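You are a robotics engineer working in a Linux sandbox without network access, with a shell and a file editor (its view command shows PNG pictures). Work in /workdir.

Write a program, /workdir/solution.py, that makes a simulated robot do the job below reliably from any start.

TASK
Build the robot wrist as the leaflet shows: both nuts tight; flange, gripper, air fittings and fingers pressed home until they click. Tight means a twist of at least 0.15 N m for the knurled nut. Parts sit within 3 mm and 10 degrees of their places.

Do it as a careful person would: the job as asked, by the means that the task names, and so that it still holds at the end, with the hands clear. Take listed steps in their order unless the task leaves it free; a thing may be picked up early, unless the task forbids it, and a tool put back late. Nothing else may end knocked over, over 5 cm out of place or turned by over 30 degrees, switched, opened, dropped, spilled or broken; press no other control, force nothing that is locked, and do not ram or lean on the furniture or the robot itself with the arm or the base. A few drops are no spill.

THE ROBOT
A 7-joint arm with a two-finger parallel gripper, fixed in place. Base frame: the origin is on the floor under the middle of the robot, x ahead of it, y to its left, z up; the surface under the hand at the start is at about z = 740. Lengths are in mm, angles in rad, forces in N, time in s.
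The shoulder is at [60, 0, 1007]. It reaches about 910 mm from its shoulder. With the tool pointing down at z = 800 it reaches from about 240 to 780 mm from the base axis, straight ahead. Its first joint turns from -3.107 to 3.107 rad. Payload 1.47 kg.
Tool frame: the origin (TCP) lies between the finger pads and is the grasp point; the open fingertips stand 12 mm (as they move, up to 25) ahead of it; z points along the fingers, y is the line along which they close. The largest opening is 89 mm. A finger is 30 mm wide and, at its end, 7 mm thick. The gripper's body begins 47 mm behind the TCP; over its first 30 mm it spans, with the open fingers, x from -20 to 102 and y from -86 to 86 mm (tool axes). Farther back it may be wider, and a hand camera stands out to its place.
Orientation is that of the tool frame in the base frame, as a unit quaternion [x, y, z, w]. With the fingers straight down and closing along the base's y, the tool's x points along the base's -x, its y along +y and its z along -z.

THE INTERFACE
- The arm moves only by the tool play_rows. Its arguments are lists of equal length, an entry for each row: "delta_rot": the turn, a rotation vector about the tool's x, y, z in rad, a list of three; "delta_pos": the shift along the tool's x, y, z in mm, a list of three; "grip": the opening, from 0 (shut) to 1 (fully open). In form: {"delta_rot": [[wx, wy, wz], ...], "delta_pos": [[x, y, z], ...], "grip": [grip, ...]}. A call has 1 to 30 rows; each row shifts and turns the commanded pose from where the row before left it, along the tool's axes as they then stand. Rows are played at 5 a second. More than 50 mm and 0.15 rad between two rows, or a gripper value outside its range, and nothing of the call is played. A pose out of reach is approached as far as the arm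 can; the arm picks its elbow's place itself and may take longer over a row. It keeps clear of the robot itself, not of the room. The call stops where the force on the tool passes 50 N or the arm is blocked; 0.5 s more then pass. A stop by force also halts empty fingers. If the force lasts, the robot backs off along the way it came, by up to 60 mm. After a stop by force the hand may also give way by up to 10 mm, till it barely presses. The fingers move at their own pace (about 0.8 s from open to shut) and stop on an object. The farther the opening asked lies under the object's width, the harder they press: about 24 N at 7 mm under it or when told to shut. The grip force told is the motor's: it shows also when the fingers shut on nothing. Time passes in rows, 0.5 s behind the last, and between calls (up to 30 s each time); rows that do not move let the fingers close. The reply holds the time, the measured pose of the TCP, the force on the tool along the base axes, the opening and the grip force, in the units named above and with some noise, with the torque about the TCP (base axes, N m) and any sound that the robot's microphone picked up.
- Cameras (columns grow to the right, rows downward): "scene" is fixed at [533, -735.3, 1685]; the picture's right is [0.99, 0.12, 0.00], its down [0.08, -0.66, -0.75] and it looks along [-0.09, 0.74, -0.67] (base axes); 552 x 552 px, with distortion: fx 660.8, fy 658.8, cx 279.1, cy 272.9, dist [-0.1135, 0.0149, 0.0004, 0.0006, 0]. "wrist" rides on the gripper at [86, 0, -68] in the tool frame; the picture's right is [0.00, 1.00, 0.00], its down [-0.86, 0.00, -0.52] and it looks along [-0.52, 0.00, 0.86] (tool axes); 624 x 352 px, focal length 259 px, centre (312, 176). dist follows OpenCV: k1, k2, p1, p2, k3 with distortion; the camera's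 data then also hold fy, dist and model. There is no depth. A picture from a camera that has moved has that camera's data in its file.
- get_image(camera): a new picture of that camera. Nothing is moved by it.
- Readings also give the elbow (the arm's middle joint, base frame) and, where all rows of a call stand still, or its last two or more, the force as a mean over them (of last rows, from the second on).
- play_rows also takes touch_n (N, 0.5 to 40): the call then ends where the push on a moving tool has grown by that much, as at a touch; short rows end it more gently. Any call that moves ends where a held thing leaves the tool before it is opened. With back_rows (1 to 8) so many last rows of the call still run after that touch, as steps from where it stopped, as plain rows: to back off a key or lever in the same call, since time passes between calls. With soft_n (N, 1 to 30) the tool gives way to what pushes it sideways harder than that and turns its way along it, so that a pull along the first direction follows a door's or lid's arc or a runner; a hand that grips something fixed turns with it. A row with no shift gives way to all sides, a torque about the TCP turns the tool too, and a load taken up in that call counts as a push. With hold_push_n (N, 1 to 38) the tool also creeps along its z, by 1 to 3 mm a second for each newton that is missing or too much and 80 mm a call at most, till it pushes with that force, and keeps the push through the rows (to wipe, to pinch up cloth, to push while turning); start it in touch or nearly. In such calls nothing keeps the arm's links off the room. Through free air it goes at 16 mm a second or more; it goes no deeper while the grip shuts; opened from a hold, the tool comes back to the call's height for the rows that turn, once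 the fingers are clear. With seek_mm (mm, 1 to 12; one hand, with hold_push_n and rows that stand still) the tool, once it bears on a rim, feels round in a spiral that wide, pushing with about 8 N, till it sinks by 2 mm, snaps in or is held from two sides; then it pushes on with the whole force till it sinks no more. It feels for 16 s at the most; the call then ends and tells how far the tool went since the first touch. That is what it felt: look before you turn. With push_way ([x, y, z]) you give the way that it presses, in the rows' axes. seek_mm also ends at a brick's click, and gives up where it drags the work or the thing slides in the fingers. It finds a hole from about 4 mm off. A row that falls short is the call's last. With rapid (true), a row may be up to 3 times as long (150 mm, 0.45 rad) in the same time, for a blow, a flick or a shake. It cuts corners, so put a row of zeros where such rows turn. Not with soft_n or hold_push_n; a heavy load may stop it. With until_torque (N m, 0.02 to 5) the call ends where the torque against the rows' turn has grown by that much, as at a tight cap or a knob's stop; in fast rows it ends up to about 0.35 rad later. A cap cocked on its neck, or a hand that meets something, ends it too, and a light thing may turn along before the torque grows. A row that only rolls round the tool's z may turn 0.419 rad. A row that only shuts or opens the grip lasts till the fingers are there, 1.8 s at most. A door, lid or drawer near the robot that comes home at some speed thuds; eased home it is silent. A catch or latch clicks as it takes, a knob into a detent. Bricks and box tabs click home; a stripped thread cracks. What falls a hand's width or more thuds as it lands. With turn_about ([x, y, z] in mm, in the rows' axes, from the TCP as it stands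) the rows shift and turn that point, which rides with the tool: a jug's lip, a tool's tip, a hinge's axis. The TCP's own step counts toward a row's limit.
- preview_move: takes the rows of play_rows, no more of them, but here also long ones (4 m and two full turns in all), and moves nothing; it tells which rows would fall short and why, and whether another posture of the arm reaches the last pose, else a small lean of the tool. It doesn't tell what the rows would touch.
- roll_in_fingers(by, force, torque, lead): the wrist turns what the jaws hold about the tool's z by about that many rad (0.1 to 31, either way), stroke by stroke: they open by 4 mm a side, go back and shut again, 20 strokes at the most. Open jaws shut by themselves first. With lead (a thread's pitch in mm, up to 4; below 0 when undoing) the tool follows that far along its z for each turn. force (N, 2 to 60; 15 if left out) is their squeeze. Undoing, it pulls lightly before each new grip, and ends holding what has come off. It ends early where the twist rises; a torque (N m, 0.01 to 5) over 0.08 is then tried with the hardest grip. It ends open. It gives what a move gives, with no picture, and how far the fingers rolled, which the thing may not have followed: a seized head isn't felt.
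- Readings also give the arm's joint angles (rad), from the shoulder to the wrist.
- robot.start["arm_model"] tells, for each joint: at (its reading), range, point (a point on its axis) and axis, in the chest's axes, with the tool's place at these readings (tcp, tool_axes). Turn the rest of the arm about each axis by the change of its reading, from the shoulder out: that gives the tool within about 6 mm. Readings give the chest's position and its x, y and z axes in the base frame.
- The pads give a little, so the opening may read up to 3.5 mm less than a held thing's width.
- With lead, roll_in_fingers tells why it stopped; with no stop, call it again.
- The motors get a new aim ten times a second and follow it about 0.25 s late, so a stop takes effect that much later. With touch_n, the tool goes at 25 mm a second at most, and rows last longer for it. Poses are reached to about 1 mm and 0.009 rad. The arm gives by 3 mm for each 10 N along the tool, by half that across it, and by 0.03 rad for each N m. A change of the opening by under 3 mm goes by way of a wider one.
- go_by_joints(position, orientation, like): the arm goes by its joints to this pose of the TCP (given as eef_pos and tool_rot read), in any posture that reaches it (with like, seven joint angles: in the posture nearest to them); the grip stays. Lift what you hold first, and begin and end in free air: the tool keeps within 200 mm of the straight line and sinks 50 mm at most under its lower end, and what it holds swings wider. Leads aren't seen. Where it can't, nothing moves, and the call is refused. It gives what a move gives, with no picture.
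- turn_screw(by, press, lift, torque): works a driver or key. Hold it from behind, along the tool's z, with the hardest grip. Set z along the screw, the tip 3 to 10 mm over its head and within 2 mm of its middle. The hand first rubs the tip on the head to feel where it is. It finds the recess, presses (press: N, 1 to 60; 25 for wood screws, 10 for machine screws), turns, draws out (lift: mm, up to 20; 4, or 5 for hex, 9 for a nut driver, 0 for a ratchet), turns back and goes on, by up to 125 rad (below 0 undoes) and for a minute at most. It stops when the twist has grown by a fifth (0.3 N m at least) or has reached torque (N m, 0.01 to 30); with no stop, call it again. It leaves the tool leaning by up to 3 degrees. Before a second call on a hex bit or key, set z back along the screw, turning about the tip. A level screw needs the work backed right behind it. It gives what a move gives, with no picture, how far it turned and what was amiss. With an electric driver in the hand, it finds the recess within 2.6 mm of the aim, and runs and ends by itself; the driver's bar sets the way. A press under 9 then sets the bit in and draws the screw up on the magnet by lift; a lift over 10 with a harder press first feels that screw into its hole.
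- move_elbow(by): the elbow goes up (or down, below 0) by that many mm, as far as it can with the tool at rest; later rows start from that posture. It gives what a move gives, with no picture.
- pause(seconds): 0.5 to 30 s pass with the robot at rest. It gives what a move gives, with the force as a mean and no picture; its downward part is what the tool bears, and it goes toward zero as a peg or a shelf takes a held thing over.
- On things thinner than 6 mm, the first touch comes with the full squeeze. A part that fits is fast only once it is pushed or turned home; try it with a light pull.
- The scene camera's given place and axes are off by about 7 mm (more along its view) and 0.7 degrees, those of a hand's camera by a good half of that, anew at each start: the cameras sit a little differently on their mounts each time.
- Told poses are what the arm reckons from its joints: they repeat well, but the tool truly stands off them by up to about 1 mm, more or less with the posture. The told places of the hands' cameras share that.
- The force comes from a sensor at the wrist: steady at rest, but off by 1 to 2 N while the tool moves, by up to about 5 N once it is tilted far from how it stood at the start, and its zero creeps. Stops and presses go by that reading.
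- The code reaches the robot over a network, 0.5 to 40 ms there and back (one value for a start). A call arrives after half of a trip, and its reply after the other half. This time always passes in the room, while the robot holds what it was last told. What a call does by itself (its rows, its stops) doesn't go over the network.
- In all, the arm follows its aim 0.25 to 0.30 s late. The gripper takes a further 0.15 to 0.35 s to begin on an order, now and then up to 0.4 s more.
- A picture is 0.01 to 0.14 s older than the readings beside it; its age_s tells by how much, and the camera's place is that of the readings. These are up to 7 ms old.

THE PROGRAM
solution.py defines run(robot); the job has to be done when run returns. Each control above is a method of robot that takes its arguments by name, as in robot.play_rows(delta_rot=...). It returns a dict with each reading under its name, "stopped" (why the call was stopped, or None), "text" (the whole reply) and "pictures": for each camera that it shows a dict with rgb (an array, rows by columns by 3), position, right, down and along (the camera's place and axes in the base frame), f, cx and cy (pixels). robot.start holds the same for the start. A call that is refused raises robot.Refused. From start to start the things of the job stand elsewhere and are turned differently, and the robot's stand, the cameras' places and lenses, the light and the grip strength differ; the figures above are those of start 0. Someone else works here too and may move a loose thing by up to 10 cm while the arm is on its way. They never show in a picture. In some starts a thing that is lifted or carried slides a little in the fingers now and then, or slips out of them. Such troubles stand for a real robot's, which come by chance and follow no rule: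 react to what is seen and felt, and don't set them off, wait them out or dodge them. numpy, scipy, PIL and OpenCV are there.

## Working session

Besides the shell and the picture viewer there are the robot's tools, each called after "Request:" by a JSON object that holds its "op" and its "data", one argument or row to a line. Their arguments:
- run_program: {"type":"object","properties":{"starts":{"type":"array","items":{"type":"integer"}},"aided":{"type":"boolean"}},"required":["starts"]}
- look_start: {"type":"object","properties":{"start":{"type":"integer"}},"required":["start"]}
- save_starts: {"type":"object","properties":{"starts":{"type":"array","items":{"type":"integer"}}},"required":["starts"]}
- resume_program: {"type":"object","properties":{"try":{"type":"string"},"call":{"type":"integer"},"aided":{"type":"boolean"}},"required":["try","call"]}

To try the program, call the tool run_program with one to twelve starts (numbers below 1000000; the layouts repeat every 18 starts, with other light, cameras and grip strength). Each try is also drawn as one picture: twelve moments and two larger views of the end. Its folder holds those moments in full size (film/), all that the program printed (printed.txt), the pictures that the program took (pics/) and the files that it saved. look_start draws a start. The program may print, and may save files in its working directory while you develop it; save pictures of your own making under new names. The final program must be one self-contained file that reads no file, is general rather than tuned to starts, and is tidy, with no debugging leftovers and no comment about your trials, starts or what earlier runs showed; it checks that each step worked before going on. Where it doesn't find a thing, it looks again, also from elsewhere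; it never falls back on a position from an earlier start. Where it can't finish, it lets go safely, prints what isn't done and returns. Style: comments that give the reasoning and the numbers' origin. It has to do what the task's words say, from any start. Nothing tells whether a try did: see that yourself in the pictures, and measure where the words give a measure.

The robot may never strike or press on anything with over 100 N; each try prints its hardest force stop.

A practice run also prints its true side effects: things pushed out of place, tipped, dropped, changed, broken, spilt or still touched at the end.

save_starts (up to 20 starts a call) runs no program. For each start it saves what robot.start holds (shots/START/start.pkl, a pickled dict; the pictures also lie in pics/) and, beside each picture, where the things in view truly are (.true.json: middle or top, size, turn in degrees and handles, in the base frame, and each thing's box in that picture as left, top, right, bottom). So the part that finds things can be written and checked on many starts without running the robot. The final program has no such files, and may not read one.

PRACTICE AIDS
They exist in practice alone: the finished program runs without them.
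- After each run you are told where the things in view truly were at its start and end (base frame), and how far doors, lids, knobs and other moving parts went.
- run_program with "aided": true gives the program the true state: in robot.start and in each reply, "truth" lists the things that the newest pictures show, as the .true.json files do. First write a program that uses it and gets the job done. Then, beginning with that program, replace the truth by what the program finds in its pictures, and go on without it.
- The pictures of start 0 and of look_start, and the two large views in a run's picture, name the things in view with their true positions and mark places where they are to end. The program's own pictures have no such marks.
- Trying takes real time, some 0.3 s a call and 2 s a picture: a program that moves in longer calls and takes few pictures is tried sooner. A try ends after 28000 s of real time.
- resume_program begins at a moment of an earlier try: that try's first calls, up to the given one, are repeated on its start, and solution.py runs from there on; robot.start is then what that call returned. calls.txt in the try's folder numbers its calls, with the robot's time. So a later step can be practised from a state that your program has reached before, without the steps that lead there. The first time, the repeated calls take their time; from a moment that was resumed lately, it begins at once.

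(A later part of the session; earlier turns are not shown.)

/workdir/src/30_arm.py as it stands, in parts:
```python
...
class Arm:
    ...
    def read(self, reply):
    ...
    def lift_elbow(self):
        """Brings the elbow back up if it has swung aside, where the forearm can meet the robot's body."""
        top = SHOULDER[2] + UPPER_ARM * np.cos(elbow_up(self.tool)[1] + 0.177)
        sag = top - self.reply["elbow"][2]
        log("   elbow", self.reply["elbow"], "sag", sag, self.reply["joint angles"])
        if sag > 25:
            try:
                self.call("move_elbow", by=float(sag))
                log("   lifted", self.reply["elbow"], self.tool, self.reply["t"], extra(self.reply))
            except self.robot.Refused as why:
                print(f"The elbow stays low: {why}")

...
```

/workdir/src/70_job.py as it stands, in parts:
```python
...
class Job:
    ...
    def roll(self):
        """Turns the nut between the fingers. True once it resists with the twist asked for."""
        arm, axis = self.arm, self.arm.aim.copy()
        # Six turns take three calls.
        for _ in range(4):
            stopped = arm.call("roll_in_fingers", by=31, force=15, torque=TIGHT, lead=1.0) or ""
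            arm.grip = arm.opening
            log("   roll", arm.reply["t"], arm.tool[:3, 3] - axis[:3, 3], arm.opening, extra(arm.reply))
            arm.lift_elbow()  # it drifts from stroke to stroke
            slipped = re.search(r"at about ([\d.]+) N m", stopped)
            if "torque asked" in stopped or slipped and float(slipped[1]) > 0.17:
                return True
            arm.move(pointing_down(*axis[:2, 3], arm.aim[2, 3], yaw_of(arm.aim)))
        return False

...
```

View /workdir/tmp/v.png

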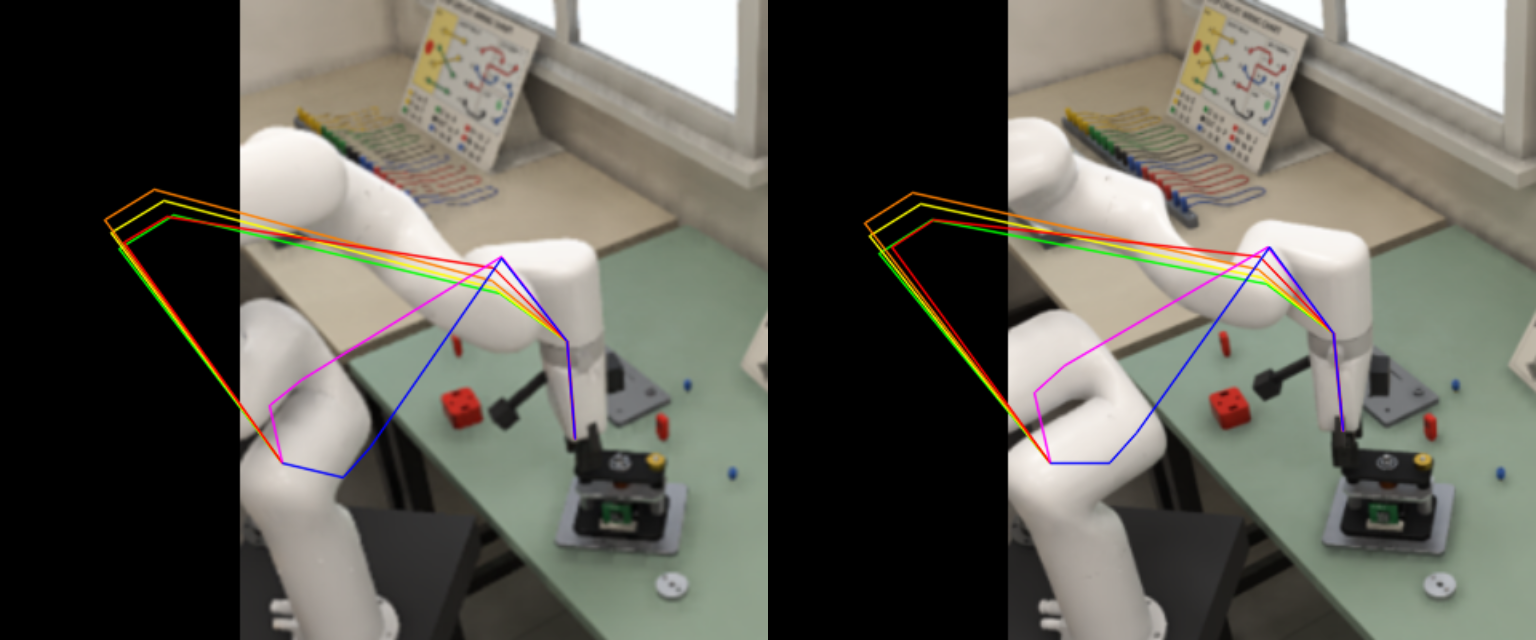

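```bash
cd /workdir && python3 - <<'E'
p='src/30_arm.py'; s=open(p).read()
s=s.replace('''        """Brings the elbow back up if it has swung aside, where the forearm can meet the robot's body."""
''','''        """Brings the elbow back up if it has swung aside.

        Near the robot the forearm meets its body once the elbow is some 100 mm under its top.
        The top is reckoned to about 5 mm.
        """
''').replace("if sag > 25:","if sag > 10:")
open(p,'w').write(s)
p='src/70_job.py'; s=open(p).read()
s=s.replace("arm.lift_elbow()  # it drifts from stroke to stroke","arm.lift_elbow()  # each stroke near the last joint's stop swings it farther aside")
open(p,'w').write(s)
E
cut -c1-260 runs/038_start112/log.txt | tail -32; diff <(cat old/src8/*.py) <(cat src/*.py)
```

```text
   settled <298.34 602.81 740.00 | 0.0 0.0 -39.3> 0.87
   large bearing plate <627.81 275.40 740.00 | 0.0 0.0 128.7> 0.93
   large motor plate <566.71 223.41 740.00 | 0.0 0.0 128.7> 0.97
STOCK missing [] strays [] moved [] least 0.38 cpu 25
      route 6 [61 51]
      route 8 [51 51 55]
   examined knurled nut <433.53 286.97 740.00 | 0.0 0.0 0.0> off 0.85 ['s0 z0 4285/0.62', 's2 z0 4259/0.62', 's1 z0 3816/0.49'] cpu 26
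      true knurled nut [-0.53  0.03  7.  ] z 7.00 yaw 165.00 tilt 0
   collar [0.05 0.03 0.03]
TURN 0 stance 2 free True <433.53 286.97 740.00 | 0.0 0.0 0.0> wall 147
   grip: lean -32.00 -0.00 roll 14.82 gape 16.00 room 14.33
      route 8 [67 65 66]
   gripped 22.10 27.80 [-0.11  0.01  0.  ] <0.48 -0.65 0.11 | -0.2 -0.1 0.0>
      route 18 [51 54 55 53 49 49]
      [stopped 63] stopped in row 20: the held thing left the tool; the commanded pose is now the measured one
FAILED Traceback (most recent call last):
  File "solution.py", line 2302, in run
    job.turn_over(nut,free); free=job.examine(nut)
    ~~~~~~~~~~~~~^^^^^^^^^^
  File "solution.py", line 1889, in turn_over
    self.set_down(self.free_place(shifted(stance, z=max(0, -tips))))
    ~~~~~~~~~~~~~^^^^^^^^^^^^^^^^^^^^^^^^^^^^^^^^^^^^^^^^^^^^^^^^^^^
  File "solution.py", line 1824, in set_down
    self.glide(shifted(place @ self.grip, z=HANG))
    ~~~~~~~~~~^^^^^^^^^^^^^^^^^^^^^^^^^^^^^^^^^^^^
  File "solution.py", line 1497, in glide
    arm.move(within_reach(lifted), *route, tool, halts=0)
    ~~~~~~~~^^^^^^^^^^^^^^^^^^^^^^^^^^^^^^^^^^^^^^^^^^^^^
  File "solution.py", line 484, in move
    raise Trouble("the arm stopped on its way: " + (stopped or "it fell short"))
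<run_path>.Trouble: the arm stopped on its way: stopped in row 20: the held thing left the tool; the commanded pose is now the measured one

144a145
>     lean: float = 0.0         # the hand's on it: leaning back, it can tip it over farther
261a263
>     # The nut has a low collar, which goes down. It is so squat that it takes 60 degrees to tip.
264,265c266,267
<         width=22, tips=2, lead=ROD_TOP - 102, pierced=True, reversible=True,
<         falls=(Fall(22, 12),)),
---
>         width=22, tips=2, lead=ROD_TOP - 102, pierced=True,
>         falls=(Fall(22, 12), Fall(22, tips=1.5, lean=-32 * DEG))),
512a515,530
>     def lift_elbow(self):
>         """Brings the elbow back up if it has swung aside.
> 
>         Near the robot the forearm meets its body once the elbow is some 100 mm under its top.
>         The top is reckoned to about 5 mm.
>         """
>         top = SHOULDER[2] + UPPER_ARM * np.cos(elbow_up(self.tool)[1] + 0.177)
>         sag = top - self.reply["elbow"][2]
>         log("   elbow", self.reply["elbow"], "sag", sag, self.reply["joint angles"])
>         if sag > 10:
>             try:
>                 self.call("move_elbow", by=float(sag))
>                 log("   lifted", self.reply["elbow"], self.tool, self.reply["t"], extra(self.reply))
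>             except self.robot.Refused as why:
>                 print(f"The elbow stays low: {why}")
> 
772a791,803
> def collar_up(views, nut):
>     """Whether the nut stands on its head.
> 
>     Across the collar's edge, 6.5 mm from the axis, the brightness changes by 0.25 or more;
>     across the nut's flat top by 0.09 at most.
>     """
>     nut = locate(views[0], KINDS["knurled nut"], nut, 4, 0)[0]
>     rings = apply(nut, [np.c_[disc(r), np.full(32, 12.7)] for r in np.arange(5, 8.6, 0.25)])
>     steps = [np.median(np.ptp(sample(view.tones, view.project(rings))[..., 0], axis=0)) for view in views]
>     log("   collar", np.array(steps))
>     return np.median(steps) > 0.15
> 
> 
1284a1316
>     lean = kind.fall.lean if kind.fall else 0
1295c1327,1328
<             plain = size / DEG + 5 * (size > 0) + 40 * (slant[1] != 0) + abs(aside) + 4 * up
---
>             plain = (abs(slant[0] - lean) + 2 * abs(slant[1])) / DEG
>             plain += 5 * (size > 0) + 40 * (slant[1] != 0) + abs(aside) + 4 * up
1690,1692c1723,1727
<         if thing.name == "driver board" and found.kind.lies:
<             # Its outline is the same end for end. From the back it is taken to lie as it was laid.
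<             wrong = upside_down(views, found.pose @ found.kind.stance)
---
>         # The outlines of board and nut are the same end for end. Where nothing else tells the
>         # ends apart, they are taken to lie as they were laid, and are checked once they stand.
>         nut = thing.name == "knurled nut"
>         if (nut or thing.name == "driver board") and found.kind.lies:
>             wrong = None if nut else upside_down(views, found.pose @ found.kind.stance)
1694a1730,1731
>         elif nut:
>             found.kind = KINDS[thing.name].stances[-1 if collar_up(views, found.pose) else 0]
1854c1891,1893
<         self.set_down(self.free_place(tipped @ pose(yaw=-yaw_of(self.grip))))
---
>         stance = tipped @ pose(yaw=-yaw_of(self.grip))
>         tips = apply(stance @ self.grip, hand_points([kind.width]))[:, 2].min()
>         self.set_down(self.free_place(shifted(stance, z=max(0, -tips))))
1855a1895,1896
>         if free and kind.fall and kind.fall.lean:
>             thing.kind = KINDS[thing.name].stances[1]
2040a2082
>             arm.lift_elbow()  # each stroke near the last joint's stop swings it farther aside
2086a2129
>                     self.arm.lift_elbow()
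```

```bash
cd /workdir && python3 mkfinal.py && python3 -m py_compile solution.py && cp solution.py old/final_v4.py && cp -r src old/src9 && grep -n "log(\|show(\|SKIP\|open(\|pickle\|truth\|imwrite" solution.py; python3 -m pyflakes solution.py 2>&1 | head; python3 - <<'E'
import ast,builtins,symtable
s=open('/workdir/solution.py').read()
ns={}; exec(compile(s,'solution.py','exec'),ns)
def walk(t):
    for y in t.get_symbols():
        if y.is_global() and y.is_referenced() and y.get_name() not in ns and not hasattr(builtins,y.get_name()): print('undefined',t.get_name(),y.get_name())
    for c in t.get_children(): walk(c)
walk(symtable.symtable(s,'s','exec')); print('ok')
E
grep -n "def lift_elbow" -A16 solution.py; grep -n "examine(" solution.py; grep -n -i "start\b\|trial\|run [0-9]" solution.py
```

```text
unused def run
2135 lines; longest 110 over 110: 0
549:        r, g, b = cv2.split(np.log(cv2.GaussianBlur(self.rgb.astype(np.float32), (0, 0), 0.6) + 25))
820:# The way in which a colour differs from the table's, in the plane of log(R/G), log(B/G).
850:        r, g, b = cv2.split(np.log(cv2.GaussianBlur(np.float32(picture["rgb"]), (0, 0), 1) + 12))
885:    r, g, b = cv2.split(np.log(rgb + 12))
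python3.13: No module named pyflakes
undefined top s
undefined top x
undefined top a
undefined top b
undefined top r
undefined lift_elbow why
ok
514:    def lift_elbow(self):
515-        """Brings the elbow back up if it has swung aside.
516-
517-        Near the robot the forearm meets its body once the elbow is some 100 mm under its top.
518-        The top is reckoned to about 5 mm.
519-        """
520-        top = SHOULDER[2] + UPPER_ARM * np.cos(elbow_up(self.tool)[1] + 0.177)
521-        sag = top - self.reply["elbow"][2]
522-        if sag > 10:
523-            try:
524-                self.call("move_elbow", by=float(sag))
525-            except self.robot.Refused:
526-                print(f"The elbow stays low: {why}")
527-
528-    def fingers(self, opening):
529-        self.grip = float(np.clip(opening, 0, OPEN))
530-        self.play([self.aim])
1691:    def examine(self, thing):
1893:            free = not thing.moved or self.examine(thing)
351:# From robot.start["arm_model"]: shoulder to elbow, elbow to wrist, and the wrist's place
426:        self.read(robot.start)
466:    def line(self, start, end, step):
467:        shift, spin = end[:3, 3] - start[:3, 3], rotvec_of(inv(start) @ end)
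469:        return [shifted(start @ turn(spin * k / count), *(shift * k / count))
474:        path, start = [], self.aim
476:            path += self.line(start, corner, step) + [corner] * halts
477:            start = corner
479:        if not stopped and self.missed(start) > 1.5:
481:            stopped = self.play(self.line(self.aim, start, step) + [start])
482:        if stopped or self.missed(start) > 3.5:
495:        path, start = [], self.aim
497:            path += self.line(start, end, step)
498:            start = end
499:        return bool(self.play(path + [start], touch_n=force))
697:    start = guess
701:        start = search(view, kind, guess, radius, np.linspace(-swing, swing, 2 * count + 1)
704:    x, share = fit([view], [cover], kind, lambda x: start @ pose(*x), spreads)
705:    return start @ pose(*x), share
714:    for start in (guess, guess @ pose(yaw=np.pi)):
715:        hidden = [apply(start, solid) for solid in solids_of(load)]
717:                       lambda x: start @ pose(x[0], x[1], 0, x[2]), (5, 5, 0.1), (5, 3, 2, 1.5))
718:        results.append((start @ pose(x[0], x[1], 0, x[2]), share))
1347:def low_route(start, end, outline, points, table):
1348:    """Poses from over the start to over the end, for the outline given in the tool's axes.
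1359:    first, last = (course_of(at_height(T, TABLE + 80)) for T in (start, end))
1361:    count = int(max(apart(start, end) / 18, np.abs(way[3:]).max() / 0.09)) + 2
1375:        heights = np.maximum(heights, min(start[2, 3], end[2, 3]))
1376:        heights[[0, -1]] = np.maximum(heights[[0, -1]], [start[2, 3], end[2, 3]])
```

```bash
cd /workdir && sed -i 's/print(f"The elbow stays low: {why}")/print("The elbow could not be lifted.")/' src/30_arm.py && python3 mkfinal.py && python3 -m py_compile solution.py && cp solution.py old/final_v4.py && cp src/*.py old/src9/ && grep -n "why" solution.py; sed -n 1686,1730p solution.py
```

```text
unused def run
2135 lines; longest 110 over 110: 0
447:        """Plays one row to each pose and returns why the arm stopped, if it did."""
1671:    def refute(self, thing, why):
1676:        raise Trouble(why)
2101:            except Trouble as why:
2102:                print(f"{name}: {why}")
2128:    except (Trouble, robot.Refused) as why:
2129:        print(f"Stopped: {why}. Not done: {', '.join(step[0] for step in steps)}.")
2132:    except (Trouble, robot.Refused) as why:
2133:        print(f"The hand could not be taken clear: {why}.")
        found, share = locate(views[0], kind, thing.pose, 9, swing)
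        if share < 0.5:
            self.refute(thing, "it doesn't stand where it stood")
        thing.pose = (face_flats if shaft else face_plug)(views, found) if sides else found

    def examine(self, thing):
        """Finds out, from its outline seen from three sides, how a part has come to rest.

        True if it is free on the table. On or against something it may rest at any slant.
        """
        if apply(inv(self.table.front), thing.pose[:3, 3])[0] < 45:
            views = self.look_round(thing.pose, 90)  # only from outside is there table behind it
        else:
            views = self.look_at(thing, self.choose_grip(thing)[0], [(65, 60), (65, -60)])
        known = solids_of(self.others(but=thing)) + holes_of(self.others(but=thing))
        share, found = find_stray(thing.name, views, thing.pose[:3, 3], 25, known)
        if share < (SURE if thing.ground == TABLE else FAINT):
            self.refute(thing, "it is not where it was")
        # The outlines of board and nut are the same end for end. Where nothing else tells the
        # ends apart, they are taken to lie as they were laid, and are checked once they stand.
        nut = thing.name == "knurled nut"
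        if (nut or thing.name == "driver board") and found.kind.lies:
            wrong = None if nut else upside_down(views, found.pose @ found.kind.stance)
            if wrong or wrong is None and found.pose[:2, 0] @ thing.pose[:2, 0] < 0:
                found.pose = found.pose @ pose(yaw=np.pi)
        elif nut:
            found.kind = KINDS[thing.name].stances[-1 if collar_up(views, found.pose) else 0]
        thing.pose, thing.kind, thing.ground, thing.moved = found.pose, found.kind, found.ground, False
        gap = KDTree(self.obstacles(but=thing)).query(skin(thing.solids()))[0].min()
        return thing.ground == TABLE and gap > 4

    def pick(self, thing, seat, turn_known=False):
        """Looks closely at a standing part and grips it. True if that grip suits the seat."""
        # Looked at with the hand turned as for the grip, the camera's errors are the same
        # here and at the seat, and cancel.
        kind, tool = thing.kind, self.choose_grip(thing, seat)[0]
        for first in (not turn_known, False):
            self.inspect(thing, tool, first)
            like, (tool, suits) = tool, self.choose_grip(thing, seat)
            if np.linalg.norm(rotvec_of(inv(like) @ tool)) < 35 * DEG:
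                break
        if suits is None:
            raise Trouble("there is no room to grip it")
        self.take(thing, tool, None if suits else min(kind.width, kind.length or OPEN))
        if suits and kind.length:  # the pads have squared it
```

Request:
{"op": "run_program", "data": {
  "starts": [139,140,141,142,143,144,145,146,147,148,149,150]
}}

```text
start 139: the program ran to its end; ended at 1130 s after 410 calls; force stops 0; side effects: none; picture: runs/039_start139/film.png
truly, at the start (base frame, mm): wrist frame middle [477.0, 237.0, 796.0], turned -45.0 degrees; stepper motor middle [542.0, -15.0, 765.0], turned 87.0 degrees; driver board middle [363.0, 480.0, 765.0], turned -40.0 degrees; long spacer middle [339.0, 327.0, 759.0], turned -150.0 degrees; short spacer middle [413.0, 165.0, 752.0], turned -115.0 degrees; long spacer middle [275.0, 614.0, 759.0], turned -73.0 degrees; short spacer middle [308.0, 274.0, 752.0], turned 5.0 degrees; motor plate middle [606.0, 82.0, 755.0], turned -31.0 degrees; bearing plate middle [648.0, 150.0, 756.0], turned -31.0 degrees; shaft coupling middle [583.0, 282.0, 752.0], turned 165.0 degrees; output shaft middle [179.0, 317.0, 759.0], turned -157.0 degrees; ball bearing middle [413.0, 444.0, 763.0], turned -40.0 degrees; knurled nut middle [741.0, 181.0, 747.0], turned 100.0 degrees; knurled nut middle [626.0, -49.0, 747.0], turned 78.0 degrees; tool flange middle [331.0, 220.0, 749.0], turned 136.0 degrees; gripper body middle [78.0, 515.0, 755.0], turned -111.0 degrees
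truly, at the end (base frame, mm): wrist frame middle [476.0, 236.0, 796.0], turned -45.0 degrees; stepper motor middle [479.0, 239.0, 785.0], turned -45.0 degrees; driver board middle [448.0, 207.0, 781.0], turned -45.0 degrees; motor plate middle [476.0, 236.0, 801.0], turned -45.0 degrees; bearing plate middle [477.0, 236.0, 832.0], turned -45.0 degrees; knurled nut middle [509.0, 204.0, 842.0], turned 134.0 degrees; knurled nut middle [443.0, 268.0, 842.0], turned 107.0 degrees; gripper body middle [477.0, 236.0, 867.0], turned 135.0 degrees; gripper finger middle [464.0, 250.0, 895.0], turned -47.0 degrees; air fitting middle [467.0, 226.0, 886.0], turned 48.0 degrees; gripper finger middle [491.0, 223.0, 895.0], turned 135.0 degrees; air fitting middle [487.0, 246.0, 886.0], turned 66.0 degrees; wrist parts holder middle [346.0, 459.0, 752.0], turned -39.0 degrees; wrist leaflet middle [629.0, 450.0, 873.0], turned -47.0 degrees; plate rest middle [627.0, 116.0, 746.0], turned -31.0 degrees
The wrist is built.

start 140: the program ran to its end; ended at 1194 s after 465 calls; force stops 0; side effects: none; picture: runs/039_start140/film.png
truly, at the start (base frame, mm): wrist frame middle [455.0, -142.0, 796.0], turned -95.0 degrees; stepper motor middle [293.0, 379.0, 765.0], turned 150.0 degrees; driver board middle [516.0, 190.0, 765.0], turned -95.0 degrees; long spacer middle [352.0, 292.0, 759.0], turned -168.0 degrees; short spacer middle [295.0, -115.0, 752.0], turned -32.0 degrees; long spacer middle [266.0, 131.0, 759.0], turned 159.0 degrees; short spacer middle [509.0, 357.0, 752.0], turned 42.0 degrees; motor plate middle [509.0, -329.0, 755.0], turned -81.0 degrees; bearing plate middle [589.0, -317.0, 756.0], turned -81.0 degrees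; shaft coupling middle [511.0, 47.0, 752.0], turned 110.0 degrees; output shaft middle [583.0, 186.0, 759.0], turned -122.0 degrees; ball bearing middle [515.0, 127.0, 763.0], turned -95.0 degrees; knurled nut middle [296.0, -359.0, 747.0], turned 148.0 degrees; knurled nut middle [425.0, -328.0, 747.0], turned 85.0 degrees; tool flange middle [607.0, -39.0, 749.0], turned -105.0 degrees; gripper body middle [344.0, 199.0, 755.0], turned 103.0 degrees
truly, at the end (base frame, mm): wrist frame middle [455.0, -142.0, 796.0], turned -95.0 degrees; stepper motor middle [459.0, -141.0, 785.0], turned -95.0 degrees; driver board middle [414.0, -138.0, 781.0], turned -95.0 degrees; short spacer middle [460.0, -96.0, 816.0], turned -23.0 degrees; long spacer middle [459.0, -96.0, 779.0], turned 49.0 degrees; motor plate middle [455.0, -142.0, 801.0], turned -95.0 degrees; bearing plate middle [455.0, -142.0, 832.0], turned -95.0 degrees; knurled nut middle [459.0, -96.0, 842.0], turned 104.0 degrees; tool flange middle [456.0, -141.0, 851.0], turned -95.0 degrees; gripper body middle [456.0, -141.0, 867.0], turned -95.0 degrees; gripper finger middle [457.0, -123.0, 895.0], turned 85.0 degrees; air fitting middle [442.0, -140.0, 886.0], turned 75.0 degrees; gripper finger middle [454.0, -160.0, 895.0], turned 85.0 degrees; air fitting middle [470.0, -143.0, 886.0], turned 4.0 degrees; wrist parts holder middle [489.0, 193.0, 752.0], turned -98.0 degrees; plate rest middle [549.0, -323.0, 746.0], turned -81.0 degrees
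knurled nut: the fingers shut to 0.0 mm
The wrist is built.

start 141: the program ran to its end; ended at 2204 s after 1306 calls; force stops 0; side effects: none; picture: runs/039_start141/film.png
truly, at the start (base frame, mm): wrist frame middle [529.0, 304.0, 796.0], turned 101.0 degrees; stepper motor middle [370.0, 597.0, 765.0], turned 92.0 degrees; driver board middle [345.0, 520.0, 765.0], turned -45.0 degrees; long spacer middle [225.0, 318.0, 759.0], turned -141.0 degrees; short spacer middle [399.0, 380.0, 752.0], turned -137.0 degrees; long spacer middle [361.0, 350.0, 759.0], turned 108.0 degrees; short spacer middle [395.0, 160.0, 752.0], turned 79.0 degrees; motor plate middle [570.0, 51.0, 755.0], turned -42.0 degrees; bearing plate middle [624.0, 111.0, 756.0], turned -42.0 degrees; shaft coupling middle [617.0, -53.0, 752.0], turned 31.0 degrees; output shaft middle [238.0, 263.0, 759.0], turned 174.0 degrees; ball bearing middle [391.0, 479.0, 763.0], turned -45.0 degrees; knurled nut middle [477.0, 126.0, 747.0], turned -81.0 degrees; knurled nut middle [433.0, 179.0, 747.0], turned 145.0 degrees; tool flange middle [385.0, 80.0, 749.0], turned 176.0 degrees; gripper body middle [294.0, 382.0, 755.0], turned 144.0 degrees
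truly, at the end (base frame, mm): wrist frame middle [528.0, 303.0, 796.0], turned 102.0 degrees; stepper motor middle [525.0, 302.0, 786.0], turned 102.0 degrees; long spacer middle [519.0, 348.0, 779.0], turned -114.0 degrees; short spacer middle [538.0, 258.0, 816.0], turned -156.0 degrees; long spacer middle [538.0, 258.0, 779.0], turned 150.0 degrees; short spacer middle [519.0, 348.0, 816.0], turned 0.0 degrees; motor plate middle [529.0, 303.0, 801.0], turned 102.0 degrees; bearing plate middle [528.0, 303.0, 832.0], turned 102.0 degrees; shaft coupling middle [528.0, 303.0, 812.0], turned 100.0 degrees; output shaft middle [528.0, 303.0, 832.0], turned 99.0 degrees; ball bearing middle [528.0, 303.0, 835.0], turned -92.0 degrees; knurled nut middle [519.0, 348.0, 842.0], turned -75.0 degrees; gripper body middle [294.0, 382.0, 755.0], turned 144.0 degrees; gripper finger middle [457.0, 425.0, 761.0], turned 136.0 degrees; air fitting middle [124.0, 353.0, 750.0], turned -52.0 degrees; air fitting middle [42.0, 595.0, 750.0], turned -102.0 degrees
stepper motor: the arm stopped on its way: stopped in row 9: the held thing left the tool; the commanded pose is now the measured one
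knurled nut: the fingers shut to 0.0 mm
knurled nut: the arm stopped on its way: stopped in row 14: the held thing left the tool; the commanded pose is now the measured one
knurled nut: it is not where it was
knurled nut: it is not where it was
knurled nut: it is not where it was
knurled nut: it is not where it was
knurled nut: it is not where it was
knurled nut: it is not in sight
knurled nut: it is not where it was
knurled nut: it is not where it was
knurled nut: it is not where it was
knurled nut: it is not where it was
knurled nut: it is not where it was
knurled nut: it is not in sight
knurled nut: it is not in sight
Stopped: the knurled nut could not be fitted. Not done: knurled nut, tool flange, gripper body, air fitting, air fitting, gripper finger, gripper finger.

start 142: the program ran to its end; ended at 1171 s after 458 calls; force stops 0; side effects: none; picture: runs/039_start142/film.png
truly, at the start (base frame, mm): wrist frame middle [655.0, 380.0, 796.0], turned -58.0 degrees; stepper motor middle [260.0, 605.0, 765.0], turned -55.0 degrees; driver board middle [462.0, 488.0, 765.0], turned -41.0 degrees; long spacer middle [455.0, 603.0, 759.0], turned -50.0 degrees; short spacer middle [342.0, 424.0, 752.0], turned -148.0 degrees; long spacer middle [452.0, 293.0, 759.0], turned 48.0 degrees; short spacer middle [530.0, 199.0, 752.0], turned -164.0 degrees; motor plate middle [721.0, 170.0, 755.0], turned -27.0 degrees; bearing plate middle [757.0, 241.0, 756.0], turned -27.0 degrees; shaft coupling middle [497.0, 315.0, 752.0], turned -95.0 degrees; output shaft middle [239.0, 530.0, 759.0], turned 4.0 degrees; ball bearing middle [511.0, 450.0, 763.0], turned -41.0 degrees; knurled nut middle [700.0, 19.0, 747.0], turned -68.0 degrees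; knurled nut middle [885.0, 60.0, 747.0], turned 81.0 degrees; tool flange middle [560.0, 270.0, 749.0], turned -77.0 degrees; gripper body middle [232.0, 453.0, 755.0], turned 141.0 degrees
truly, at the end (base frame, mm): wrist frame middle [655.0, 380.0, 796.0], turned -58.0 degrees; stepper motor middle [657.0, 382.0, 785.0], turned -58.0 degrees; driver board middle [620.0, 358.0, 781.0], turned -58.0 degrees; motor plate middle [655.0, 381.0, 801.0], turned -58.0 degrees; bearing plate middle [655.0, 380.0, 832.0], turned 122.0 degrees; knurled nut middle [679.0, 341.0, 842.0], turned 92.0 degrees; gripper body middle [655.0, 380.0, 867.0], turned 122.0 degrees; gripper finger middle [645.0, 397.0, 895.0], turned 122.0 degrees; air fitting middle [667.0, 388.0, 886.0], turned -140.0 degrees; gripper finger middle [665.0, 364.0, 895.0], turned 121.0 degrees; air fitting middle [643.0, 373.0, 886.0], turned 122.0 degrees; wrist parts holder middle [443.0, 468.0, 752.0], turned -44.0 degrees; plate rest middle [739.0, 206.0, 746.0], turned -27.0 degrees; wrist leaflet middle [797.0, 614.0, 873.0], turned -39.0 degrees
shaft coupling: the fingers shut to 0.0 mm
The wrist is built.

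start 143: the program ran to its end; ended at 1414 s after 748 calls; force stops 0; side effects: none; picture: runs/039_start143/film.png
truly, at the start (base frame, mm): wrist frame middle [342.0, 233.0, 796.0], turned -66.0 degrees; stepper motor middle [194.0, 318.0, 765.0], turned 120.0 degrees; driver board middle [309.0, 542.0, 765.0], turned -47.0 degrees; long spacer middle [413.0, 557.0, 759.0], turned 0.0 degrees; short spacer middle [163.0, 422.0, 752.0], turned -168.0 degrees; long spacer middle [372.0, 414.0, 759.0], turned 125.0 degrees; short spacer middle [160.0, 361.0, 752.0], turned 31.0 degrees; motor plate middle [638.0, 192.0, 755.0], turned -83.0 degrees; bearing plate middle [717.0, 201.0, 756.0], turned -83.0 degrees; shaft coupling middle [506.0, 164.0, 752.0], turned -155.0 degrees; output shaft middle [85.0, 370.0, 759.0], turned -76.0 degrees; ball bearing middle [354.0, 499.0, 763.0], turned -47.0 degrees; knurled nut middle [496.0, 65.0, 747.0], turned 92.0 degrees; knurled nut middle [606.0, 16.0, 747.0], turned -131.0 degrees; tool flange middle [435.0, 89.0, 749.0], turned -109.0 degrees; gripper body middle [29.0, 496.0, 755.0], turned -141.0 degrees
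truly, at the end (base frame, mm): wrist frame middle [342.0, 233.0, 796.0], turned -66.0 degrees; driver board middle [305.0, 216.0, 781.0], turned -66.0 degrees; motor plate middle [342.0, 233.0, 801.0], turned -66.0 degrees; bearing plate middle [342.0, 233.0, 832.0], turned -66.0 degrees; ball bearing middle [342.0, 233.0, 835.0], turned -95.0 degrees; knurled nut middle [361.0, 191.0, 842.0], turned 98.0 degrees; knurled nut middle [503.0, 200.0, 747.0], turned 58.0 degrees; tool flange middle [435.0, 89.0, 749.0], turned -109.0 degrees; gripper body middle [29.0, 496.0, 755.0], turned -141.0 degrees; gripper finger middle [463.0, 370.0, 761.0], turned 41.0 degrees; air fitting middle [403.0, 372.0, 750.0], turned 67.0 degrees; gripper finger middle [397.0, 453.0, 761.0], turned -95.0 degrees; air fitting middle [296.0, 671.0, 750.0], turned 116.0 degrees; wrist parts holder middle [289.0, 523.0, 752.0], turned -47.0 degrees
knurled nut: the arm stopped on its way: stopped in row 19: the held thing left the tool; the commanded pose is now the measured one
knurled nut: the arm stopped on its way: stopped in row 18: the held thing left the tool; the commanded pose is now the measured one
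knurled nut: it is not where it was
knurled nut: it is not where it was
knurled nut: it is not where it was
knurled nut: it is not where it was
knurled nut: it is not where it was
knurled nut: it is not in sight
Stopped: the knurled nut could not be fitted. Not done: knurled nut, tool flange, gripper body, air fitting, air fitting, gripper finger, gripper finger.

start 144: the program ran to its end; ended at 1239 s after 461 calls; force stops 0; side effects: none; picture: runs/039_start144/film.png
truly, at the start (base frame, mm): wrist frame middle [440.0, 162.0, 796.0], turned 145.0 degrees; stepper motor middle [506.0, 291.0, 765.0], turned 115.0 degrees; driver board middle [326.0, 527.0, 765.0], turned -45.0 degrees; long spacer middle [475.0, 464.0, 759.0], turned -118.0 degrees; short spacer middle [214.0, 483.0, 752.0], turned -89.0 degrees; long spacer middle [181.0, 633.0, 759.0], turned -113.0 degrees; short spacer middle [605.0, 362.0, 752.0], turned -126.0 degrees; motor plate middle [639.0, 109.0, 755.0], turned -44.0 degrees; bearing plate middle [695.0, 167.0, 756.0], turned -44.0 degrees; shaft coupling middle [617.0, 321.0, 752.0], turned -38.0 degrees; output shaft middle [390.0, 629.0, 759.0], turned -24.0 degrees; ball bearing middle [373.0, 486.0, 763.0], turned -45.0 degrees; knurled nut middle [575.0, 23.0, 747.0], turned -81.0 degrees; knurled nut middle [586.0, -85.0, 747.0], turned 57.0 degrees; tool flange middle [583.0, 236.0, 749.0], turned 39.0 degrees; gripper body middle [123.0, 347.0, 755.0], turned 160.0 degrees
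truly, at the end (base frame, mm): wrist frame middle [440.0, 161.0, 796.0], turned 145.0 degrees; stepper motor middle [438.0, 158.0, 785.0], turned 145.0 degrees; short spacer middle [402.0, 188.0, 816.0], turned -109.0 degrees; long spacer middle [402.0, 188.0, 779.0], turned 136.0 degrees; motor plate middle [439.0, 162.0, 801.0], turned -36.0 degrees; bearing plate middle [440.0, 161.0, 832.0], turned -35.0 degrees; knurled nut middle [402.0, 188.0, 842.0], turned -69.0 degrees; gripper body middle [440.0, 161.0, 867.0], turned -36.0 degrees; gripper finger middle [425.0, 172.0, 895.0], turned 145.0 degrees; air fitting middle [449.0, 173.0, 886.0], turned 2.0 degrees; gripper finger middle [456.0, 150.0, 895.0], turned 145.0 degrees; air fitting middle [432.0, 150.0, 886.0], turned 17.0 degrees; plate rest middle [667.0, 138.0, 746.0], turned -44.0 degrees; wrist parts holder middle [307.0, 507.0, 752.0], turned -45.0 degrees
stepper motor: it doesn't stand where it stood
The wrist is built.

start 145: the program ran to its end; ended at 1174 s after 460 calls; force stops 0; side effects: none; picture: runs/039_start145/film.png
truly, at the start (base frame, mm): wrist frame middle [479.0, 206.0, 796.0], turned -24.0 degrees; stepper motor middle [158.0, 526.0, 765.0], turned -141.0 degrees; driver board middle [371.0, 465.0, 765.0], turned -47.0 degrees; long spacer middle [332.0, 257.0, 759.0], turned 153.0 degrees; short spacer middle [124.0, 465.0, 752.0], turned -93.0 degrees; long spacer middle [195.0, 333.0, 759.0], turned 177.0 degrees; short spacer middle [247.0, 272.0, 752.0], turned -60.0 degrees; motor plate middle [655.0, 79.0, 755.0], turned -36.0 degrees; bearing plate middle [702.0, 144.0, 756.0], turned -36.0 degrees; shaft coupling middle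 [301.0, 195.0, 752.0], turned 121.0 degrees; output shaft middle [200.0, 408.0, 759.0], turned 24.0 degrees; ball bearing middle [416.0, 423.0, 763.0], turned -47.0 degrees; knurled nut middle [736.0, 32.0, 747.0], turned -48.0 degrees; knurled nut middle [490.0, -11.0, 747.0], turned 34.0 degrees; tool flange middle [736.0, -176.0, 749.0], turned 34.0 degrees; gripper body middle [500.0, 567.0, 755.0], turned -109.0 degrees
truly, at the end (base frame, mm): wrist frame middle [478.0, 206.0, 796.0], turned -24.0 degrees; stepper motor middle [480.0, 209.0, 785.0], turned -24.0 degrees; driver board middle [462.0, 169.0, 781.0], turned -24.0 degrees; long spacer middle [521.0, 188.0, 779.0], turned 94.0 degrees; motor plate middle [479.0, 206.0, 801.0], turned -24.0 degrees; bearing plate middle [478.0, 206.0, 832.0], turned -24.0 degrees; knurled nut middle [436.0, 225.0, 842.0], turned -31.0 degrees; knurled nut middle [521.0, 188.0, 842.0], turned 59.0 degrees; gripper body middle [479.0, 206.0, 867.0], turned 156.0 degrees; gripper finger middle [461.0, 214.0, 895.0], turned 157.0 degrees; air fitting middle [473.0, 193.0, 886.0], turned 23.0 degrees; gripper finger middle [496.0, 198.0, 895.0], turned -23.0 degrees; air fitting middle [484.0, 219.0, 886.0], turned 147.0 degrees; wrist parts holder middle [351.0, 446.0, 752.0], turned -47.0 degrees; plate rest middle [678.0, 111.0, 746.0], turned -36.0 degrees
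knurled nut: it doesn't stand where it stood
The wrist is built.

start 146: the program ran to its end; ended at 1340 s after 490 calls; force stops 0; side effects: none; picture: runs/039_start146/film.png
truly, at the start (base frame, mm): wrist frame middle [506.0, 338.0, 796.0], turned 39.0 degrees; stepper motor middle [240.0, 227.0, 766.0], turned 163.0 degrees; driver board middle [407.0, 514.0, 765.0], turned -56.0 degrees; long spacer middle [156.0, 323.0, 759.0], turned -30.0 degrees; short spacer middle [292.0, 388.0, 752.0], turned -84.0 degrees; long spacer middle [189.0, 288.0, 759.0], turned -163.0 degrees; short spacer middle [244.0, 447.0, 752.0], turned 56.0 degrees; motor plate middle [637.0, 59.0, 755.0], turned -46.0 degrees; bearing plate middle [694.0, 115.0, 756.0], turned -46.0 degrees; shaft coupling middle [405.0, 265.0, 752.0], turned 156.0 degrees; output shaft middle [108.0, 424.0, 759.0], turned 151.0 degrees; ball bearing middle [445.0, 464.0, 763.0], turned -56.0 degrees; knurled nut middle [513.0, 168.0, 747.0], turned 18.0 degrees; knurled nut middle [828.0, 148.0, 747.0], turned -160.0 degrees; tool flange middle [402.0, 181.0, 749.0], turned -126.0 degrees; gripper body middle [161.0, 465.0, 755.0], turned 130.0 degrees
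truly, at the end (base frame, mm): wrist frame middle [507.0, 338.0, 796.0], turned 39.0 degrees; stepper motor middle [505.0, 341.0, 786.0], turned 39.0 degrees; driver board middle [533.0, 307.0, 781.0], turned 39.0 degrees; long spacer middle [471.0, 309.0, 779.0], turned -66.0 degrees; motor plate middle [507.0, 338.0, 801.0], turned 39.0 degrees; bearing plate middle [507.0, 338.0, 832.0], turned 39.0 degrees; output shaft middle [507.0, 338.0, 832.0], turned 38.0 degrees; ball bearing middle [507.0, 338.0, 835.0], turned -136.0 degrees; knurled nut middle [543.0, 367.0, 842.0], turned 3.0 degrees; knurled nut middle [828.0, 148.0, 747.0], turned -160.0 degrees; tool flange middle [402.0, 181.0, 749.0], turned -126.0 degrees; gripper body middle [161.0, 465.0, 755.0], turned 130.0 degrees; gripper finger middle [271.0, 568.0, 761.0], turned 118.0 degrees; air fitting middle [301.0, 180.0, 750.0], turned -140.0 degrees; gripper finger middle [415.0, 121.0, 761.0], turned -83.0 degrees; air fitting middle [562.0, 100.0, 750.0], turned -99.0 degrees
knurled nut: it doesn't come tight on the plate
knurled nut: it doesn't come tight on the plate
knurled nut: it doesn't come tight on the plate
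knurled nut: it doesn't come tight on the plate
knurled nut: it doesn't come tight on the plate
knurled nut: it doesn't come tight on the plate
knurled nut: it doesn't come tight on the plate
knurled nut: it doesn't come tight on the plate
Stopped: the knurled nut could not be fitted. Not done: knurled nut, knurled nut, tool flange, gripper body, air fitting, air fitting, gripper finger, gripper finger.

start 147: the program ran to its end; ended at 1230 s after 486 calls; force stops 0; side effects: none; picture: runs/039_start147/film.png
truly, at the start (base frame, mm): wrist frame middle [655.0, 222.0, 796.0], turned -122.0 degrees; stepper motor middle [193.0, 472.0, 765.0], turned -112.0 degrees; driver board middle [473.0, 432.0, 765.0], turned -55.0 degrees; long spacer middle [548.0, 618.0, 759.0], turned 5.0 degrees; short spacer middle [445.0, 184.0, 752.0], turned -153.0 degrees; long spacer middle [293.0, 359.0, 759.0], turned -121.0 degrees; short spacer middle [318.0, 517.0, 752.0], turned 60.0 degrees; motor plate middle [737.0, 59.0, 755.0], turned -65.0 degrees; bearing plate middle [810.0, 93.0, 756.0], turned -65.0 degrees; shaft coupling middle [418.0, 211.0, 752.0], turned -146.0 degrees; output shaft middle [616.0, 417.0, 759.0], turned 108.0 degrees; ball bearing middle [512.0, 383.0, 763.0], turned -55.0 degrees; knurled nut middle [839.0, -43.0, 747.0], turned 161.0 degrees; knurled nut middle [732.0, -48.0, 747.0], turned -161.0 degrees; tool flange middle [627.0, -37.0, 749.0], turned 18.0 degrees; gripper body middle [448.0, 254.0, 755.0], turned -42.0 degrees
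truly, at the end (base frame, mm): wrist frame middle [655.0, 222.0, 796.0], turned -122.0 degrees; stepper motor middle [658.0, 220.0, 785.0], turned -122.0 degrees; driver board middle [620.0, 244.0, 781.0], turned -122.0 degrees; long spacer middle [631.0, 184.0, 779.0], turned 20.0 degrees; motor plate middle [655.0, 222.0, 801.0], turned 58.0 degrees; bearing plate middle [655.0, 222.0, 832.0], turned 58.0 degrees; knurled nut middle [630.0, 183.0, 842.0], turned 167.0 degrees; knurled nut middle [679.0, 261.0, 842.0], turned -150.0 degrees; gripper body middle [655.0, 222.0, 867.0], turned 58.0 degrees; gripper finger middle [645.0, 206.0, 895.0], turned 58.0 degrees; air fitting middle [643.0, 230.0, 886.0], turned -131.0 degrees; gripper finger middle [665.0, 238.0, 895.0], turned 58.0 degrees; air fitting middle [667.0, 215.0, 886.0], turned 159.0 degrees; plate rest middle [773.0, 76.0, 746.0], turned -65.0 degrees; wrist parts holder middle [450.0, 416.0, 752.0], turned -56.0 degrees; wrist leaflet middle [858.0, 425.0, 873.0], turned -49.0 degrees
long spacer: the arm stopped on its way: stopped in row 18: the held thing left the tool; the commanded pose is now the measured one
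The wrist is built.

start 148: the program ran to its end; ended at 1755 s after 700 calls; force stops 0; side effects: none; picture: runs/039_start148/film.png
truly, at the start (base frame, mm): wrist frame middle [472.0, 436.0, 796.0], turned -29.0 degrees; stepper motor middle [157.0, 575.0, 765.0], turned 114.0 degrees; driver board middle [315.0, 622.0, 765.0], turned -39.0 degrees; long spacer middle [263.0, 313.0, 759.0], turned 168.0 degrees; short spacer middle [366.0, 278.0, 752.0], turned -83.0 degrees; long spacer middle [418.0, 628.0, 759.0], turned 113.0 degrees; short spacer middle [189.0, 701.0, 752.0], turned 154.0 degrees; motor plate middle [565.0, 224.0, 755.0], turned -50.0 degrees; bearing plate middle [627.0, 274.0, 756.0], turned -50.0 degrees; shaft coupling middle [478.0, 168.0, 752.0], turned -135.0 degrees; output shaft middle [84.0, 753.0, 759.0], turned 151.0 degrees; ball bearing middle [365.0, 586.0, 763.0], turned -39.0 degrees; knurled nut middle [433.0, 287.0, 747.0], turned 165.0 degrees; knurled nut middle [696.0, 63.0, 747.0], turned -82.0 degrees; tool flange middle [550.0, 112.0, 749.0], turned 85.0 degrees; gripper body middle [297.0, 377.0, 755.0], turned -124.0 degrees
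truly, at the end (base frame, mm): wrist frame middle [471.0, 434.0, 796.0], turned -29.0 degrees; driver board middle [451.0, 398.0, 781.0], turned -29.0 degrees; long spacer middle [430.0, 457.0, 779.0], turned 95.0 degrees; motor plate middle [471.0, 435.0, 801.0], turned -28.0 degrees; bearing plate middle [470.0, 435.0, 832.0], turned -29.0 degrees; output shaft middle [470.0, 435.0, 832.0], turned 151.0 degrees; ball bearing middle [470.0, 435.0, 835.0], turned -46.0 degrees; knurled nut middle [433.0, 287.0, 747.0], turned 165.0 degrees; knurled nut middle [511.0, 413.0, 842.0], turned 139.0 degrees; tool flange middle [550.0, 112.0, 749.0], turned 85.0 degrees; gripper body middle [297.0, 377.0, 755.0], turned -124.0 degrees; gripper finger middle [428.0, 687.0, 761.0], turned -167.0 degrees; air fitting middle [254.0, 478.0, 750.0], turned -143.0 degrees; gripper finger middle [195.0, 449.0, 761.0], turned 49.0 degrees; air fitting middle [159.0, 431.0, 750.0], turned -177.0 degrees; plate rest middle [596.0, 249.0, 746.0], turned -50.0 degrees
knurled nut: the arm stopped on its way: stopped in row 8: the held thing left the tool; the commanded pose is now the measured one
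knurled nut: the arm stopped on its way: stopped in row 2: the held thing left the tool; the commanded pose is now the measured one
knurled nut: the arm stopped on its way: stopped in row 13: the held thing left the tool; the commanded pose is now the measured one
knurled nut: it doesn't come tight on the plate
knurled nut: it doesn't come tight on the plate
knurled nut: it doesn't come tight on the plate
knurled nut: it doesn't come tight on the plate
knurled nut: it doesn't come tight on the plate
knurled nut: it doesn't come tight on the plate
knurled nut: it doesn't come tight on the plate
knurled nut: it doesn't come tight on the plate
Stopped: the knurled nut could not be fitted. Not done: knurled nut, knurled nut, tool flange, gripper body, air fitting, air fitting, gripper finger, gripper finger.

start 149: the program ran to its end; ended at 1246 s after 484 calls; force stops 0; side effects: none; picture: runs/039_start149/film.png
truly, at the start (base frame, mm): wrist frame middle [360.0, 236.0, 796.0], turned 0.0 degrees; stepper motor middle [186.0, 302.0, 765.0], turned 149.0 degrees; driver board middle [315.0, 535.0, 765.0], turned -46.0 degrees; long spacer middle [194.0, 400.0, 759.0], turned 146.0 degrees; short spacer middle [220.0, 653.0, 752.0], turned 17.0 degrees; long spacer middle [175.0, 484.0, 759.0], turned 31.0 degrees; short spacer middle [270.0, 339.0, 752.0], turned -74.0 degrees; motor plate middle [657.0, 141.0, 755.0], turned -45.0 degrees; bearing plate middle [714.0, 197.0, 756.0], turned -45.0 degrees; shaft coupling middle [498.0, 412.0, 752.0], turned -142.0 degrees; output shaft middle [409.0, 612.0, 759.0], turned 120.0 degrees; ball bearing middle [361.0, 493.0, 763.0], turned -46.0 degrees; knurled nut middle [771.0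, 75.0, 747.0], turned -125.0 degrees; knurled nut middle [510.0, 37.0, 747.0], turned 60.0 degrees; tool flange middle [439.0, 118.0, 749.0], turned -43.0 degrees; gripper body middle [88.0, 423.0, 755.0], turned 126.0 degrees
truly, at the end (base frame, mm): wrist frame middle [359.0, 235.0, 796.0], turned -1.0 degrees; driver board middle [358.0, 194.0, 781.0], turned -1.0 degrees; long spacer middle [313.0, 236.0, 779.0], turned 53.0 degrees; motor plate middle [359.0, 235.0, 801.0], turned -1.0 degrees; bearing plate middle [359.0, 235.0, 832.0], turned 0.0 degrees; knurled nut middle [313.0, 236.0, 842.0], turned 74.0 degrees; gripper body middle [360.0, 236.0, 867.0], turned 2.0 degrees; gripper finger middle [341.0, 235.0, 895.0], turned -179.0 degrees; air fitting middle [359.0, 250.0, 886.0], turned -57.0 degrees; gripper finger middle [379.0, 236.0, 895.0], turned 0.0 degrees; air fitting middle [360.0, 222.0, 886.0], turned 20.0 degrees; wrist parts holder middle [296.0, 516.0, 752.0], turned -46.0 degrees
long spacer: the arm stopped on its way: stopped in row 15: the held thing left the tool; the commanded pose is now the measured one
The wrist is built.

start 150: the program ran to its end; ended at 1867 s after 784 calls; force stops 0; side effects: none; picture: runs/039_start150/film.png
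truly, at the start (base frame, mm): wrist frame middle [521.0, 388.0, 796.0], turned -44.0 degrees; stepper motor middle [415.0, 505.0, 765.0], turned 89.0 degrees; driver board middle [288.0, 677.0, 765.0], turned -43.0 degrees; long spacer middle [322.0, 275.0, 759.0], turned -54.0 degrees; short spacer middle [408.0, 626.0, 752.0], turned 40.0 degrees; long spacer middle [341.0, 447.0, 759.0], turned 139.0 degrees; short spacer middle [250.0, 410.0, 752.0], turned -146.0 degrees; motor plate middle [616.0, 212.0, 755.0], turned -32.0 degrees; bearing plate middle [659.0, 280.0, 756.0], turned -32.0 degrees; shaft coupling middle [351.0, 564.0, 752.0], turned 125.0 degrees; output shaft middle [543.0, 521.0, 759.0], turned 144.0 degrees; ball bearing middle [336.0, 637.0, 763.0], turned -43.0 degrees; knurled nut middle [449.0, 289.0, 747.0], turned -33.0 degrees; knurled nut middle [697.0, 152.0, 747.0], turned -71.0 degrees; tool flange middle [384.0, 263.0, 749.0], turned 130.0 degrees; gripper body middle [180.0, 533.0, 755.0], turned -128.0 degrees
truly, at the end (base frame, mm): wrist frame middle [519.0, 385.0, 796.0], turned -44.0 degrees; stepper motor middle [522.0, 388.0, 785.0], turned -44.0 degrees; driver board middle [490.0, 356.0, 781.0], turned -44.0 degrees; motor plate middle [520.0, 385.0, 801.0], turned -44.0 degrees; bearing plate middle [519.0, 386.0, 832.0], turned -44.0 degrees; knurled nut middle [486.0, 417.0, 842.0], turned 88.0 degrees; knurled nut middle [552.0, 353.0, 842.0], turned -58.0 degrees; gripper body middle [519.0, 386.0, 867.0], turned 136.0 degrees; gripper finger middle [505.0, 399.0, 895.0], turned 134.0 degrees; air fitting middle [509.0, 376.0, 886.0], turned -4.0 degrees; gripper finger middle [533.0, 373.0, 895.0],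 turned -45.0 degrees; air fitting middle [529.0, 396.0, 886.0], turned 172.0 degrees; plate rest middle [638.0, 246.0, 746.0], turned -32.0 degrees; wrist leaflet middle [660.0, 604.0, 873.0], turned -43.0 degrees; wrist parts holder middle [268.0, 657.0, 752.0], turned -47.0 degrees
stepper motor: it stops 12 mm over its seat
driver board: the arm stopped on its way: stopped in row 8: the held thing left the tool; the commanded pose is now the measured one
driver board: the arm stopped on its way: stopped in row 1: the held thing left the tool; the commanded pose is now the measured one
air fitting: the arm stopped on its way: stopped in row 9: the held thing left the tool; the commanded pose is now the measured one
The wrist is built.
```

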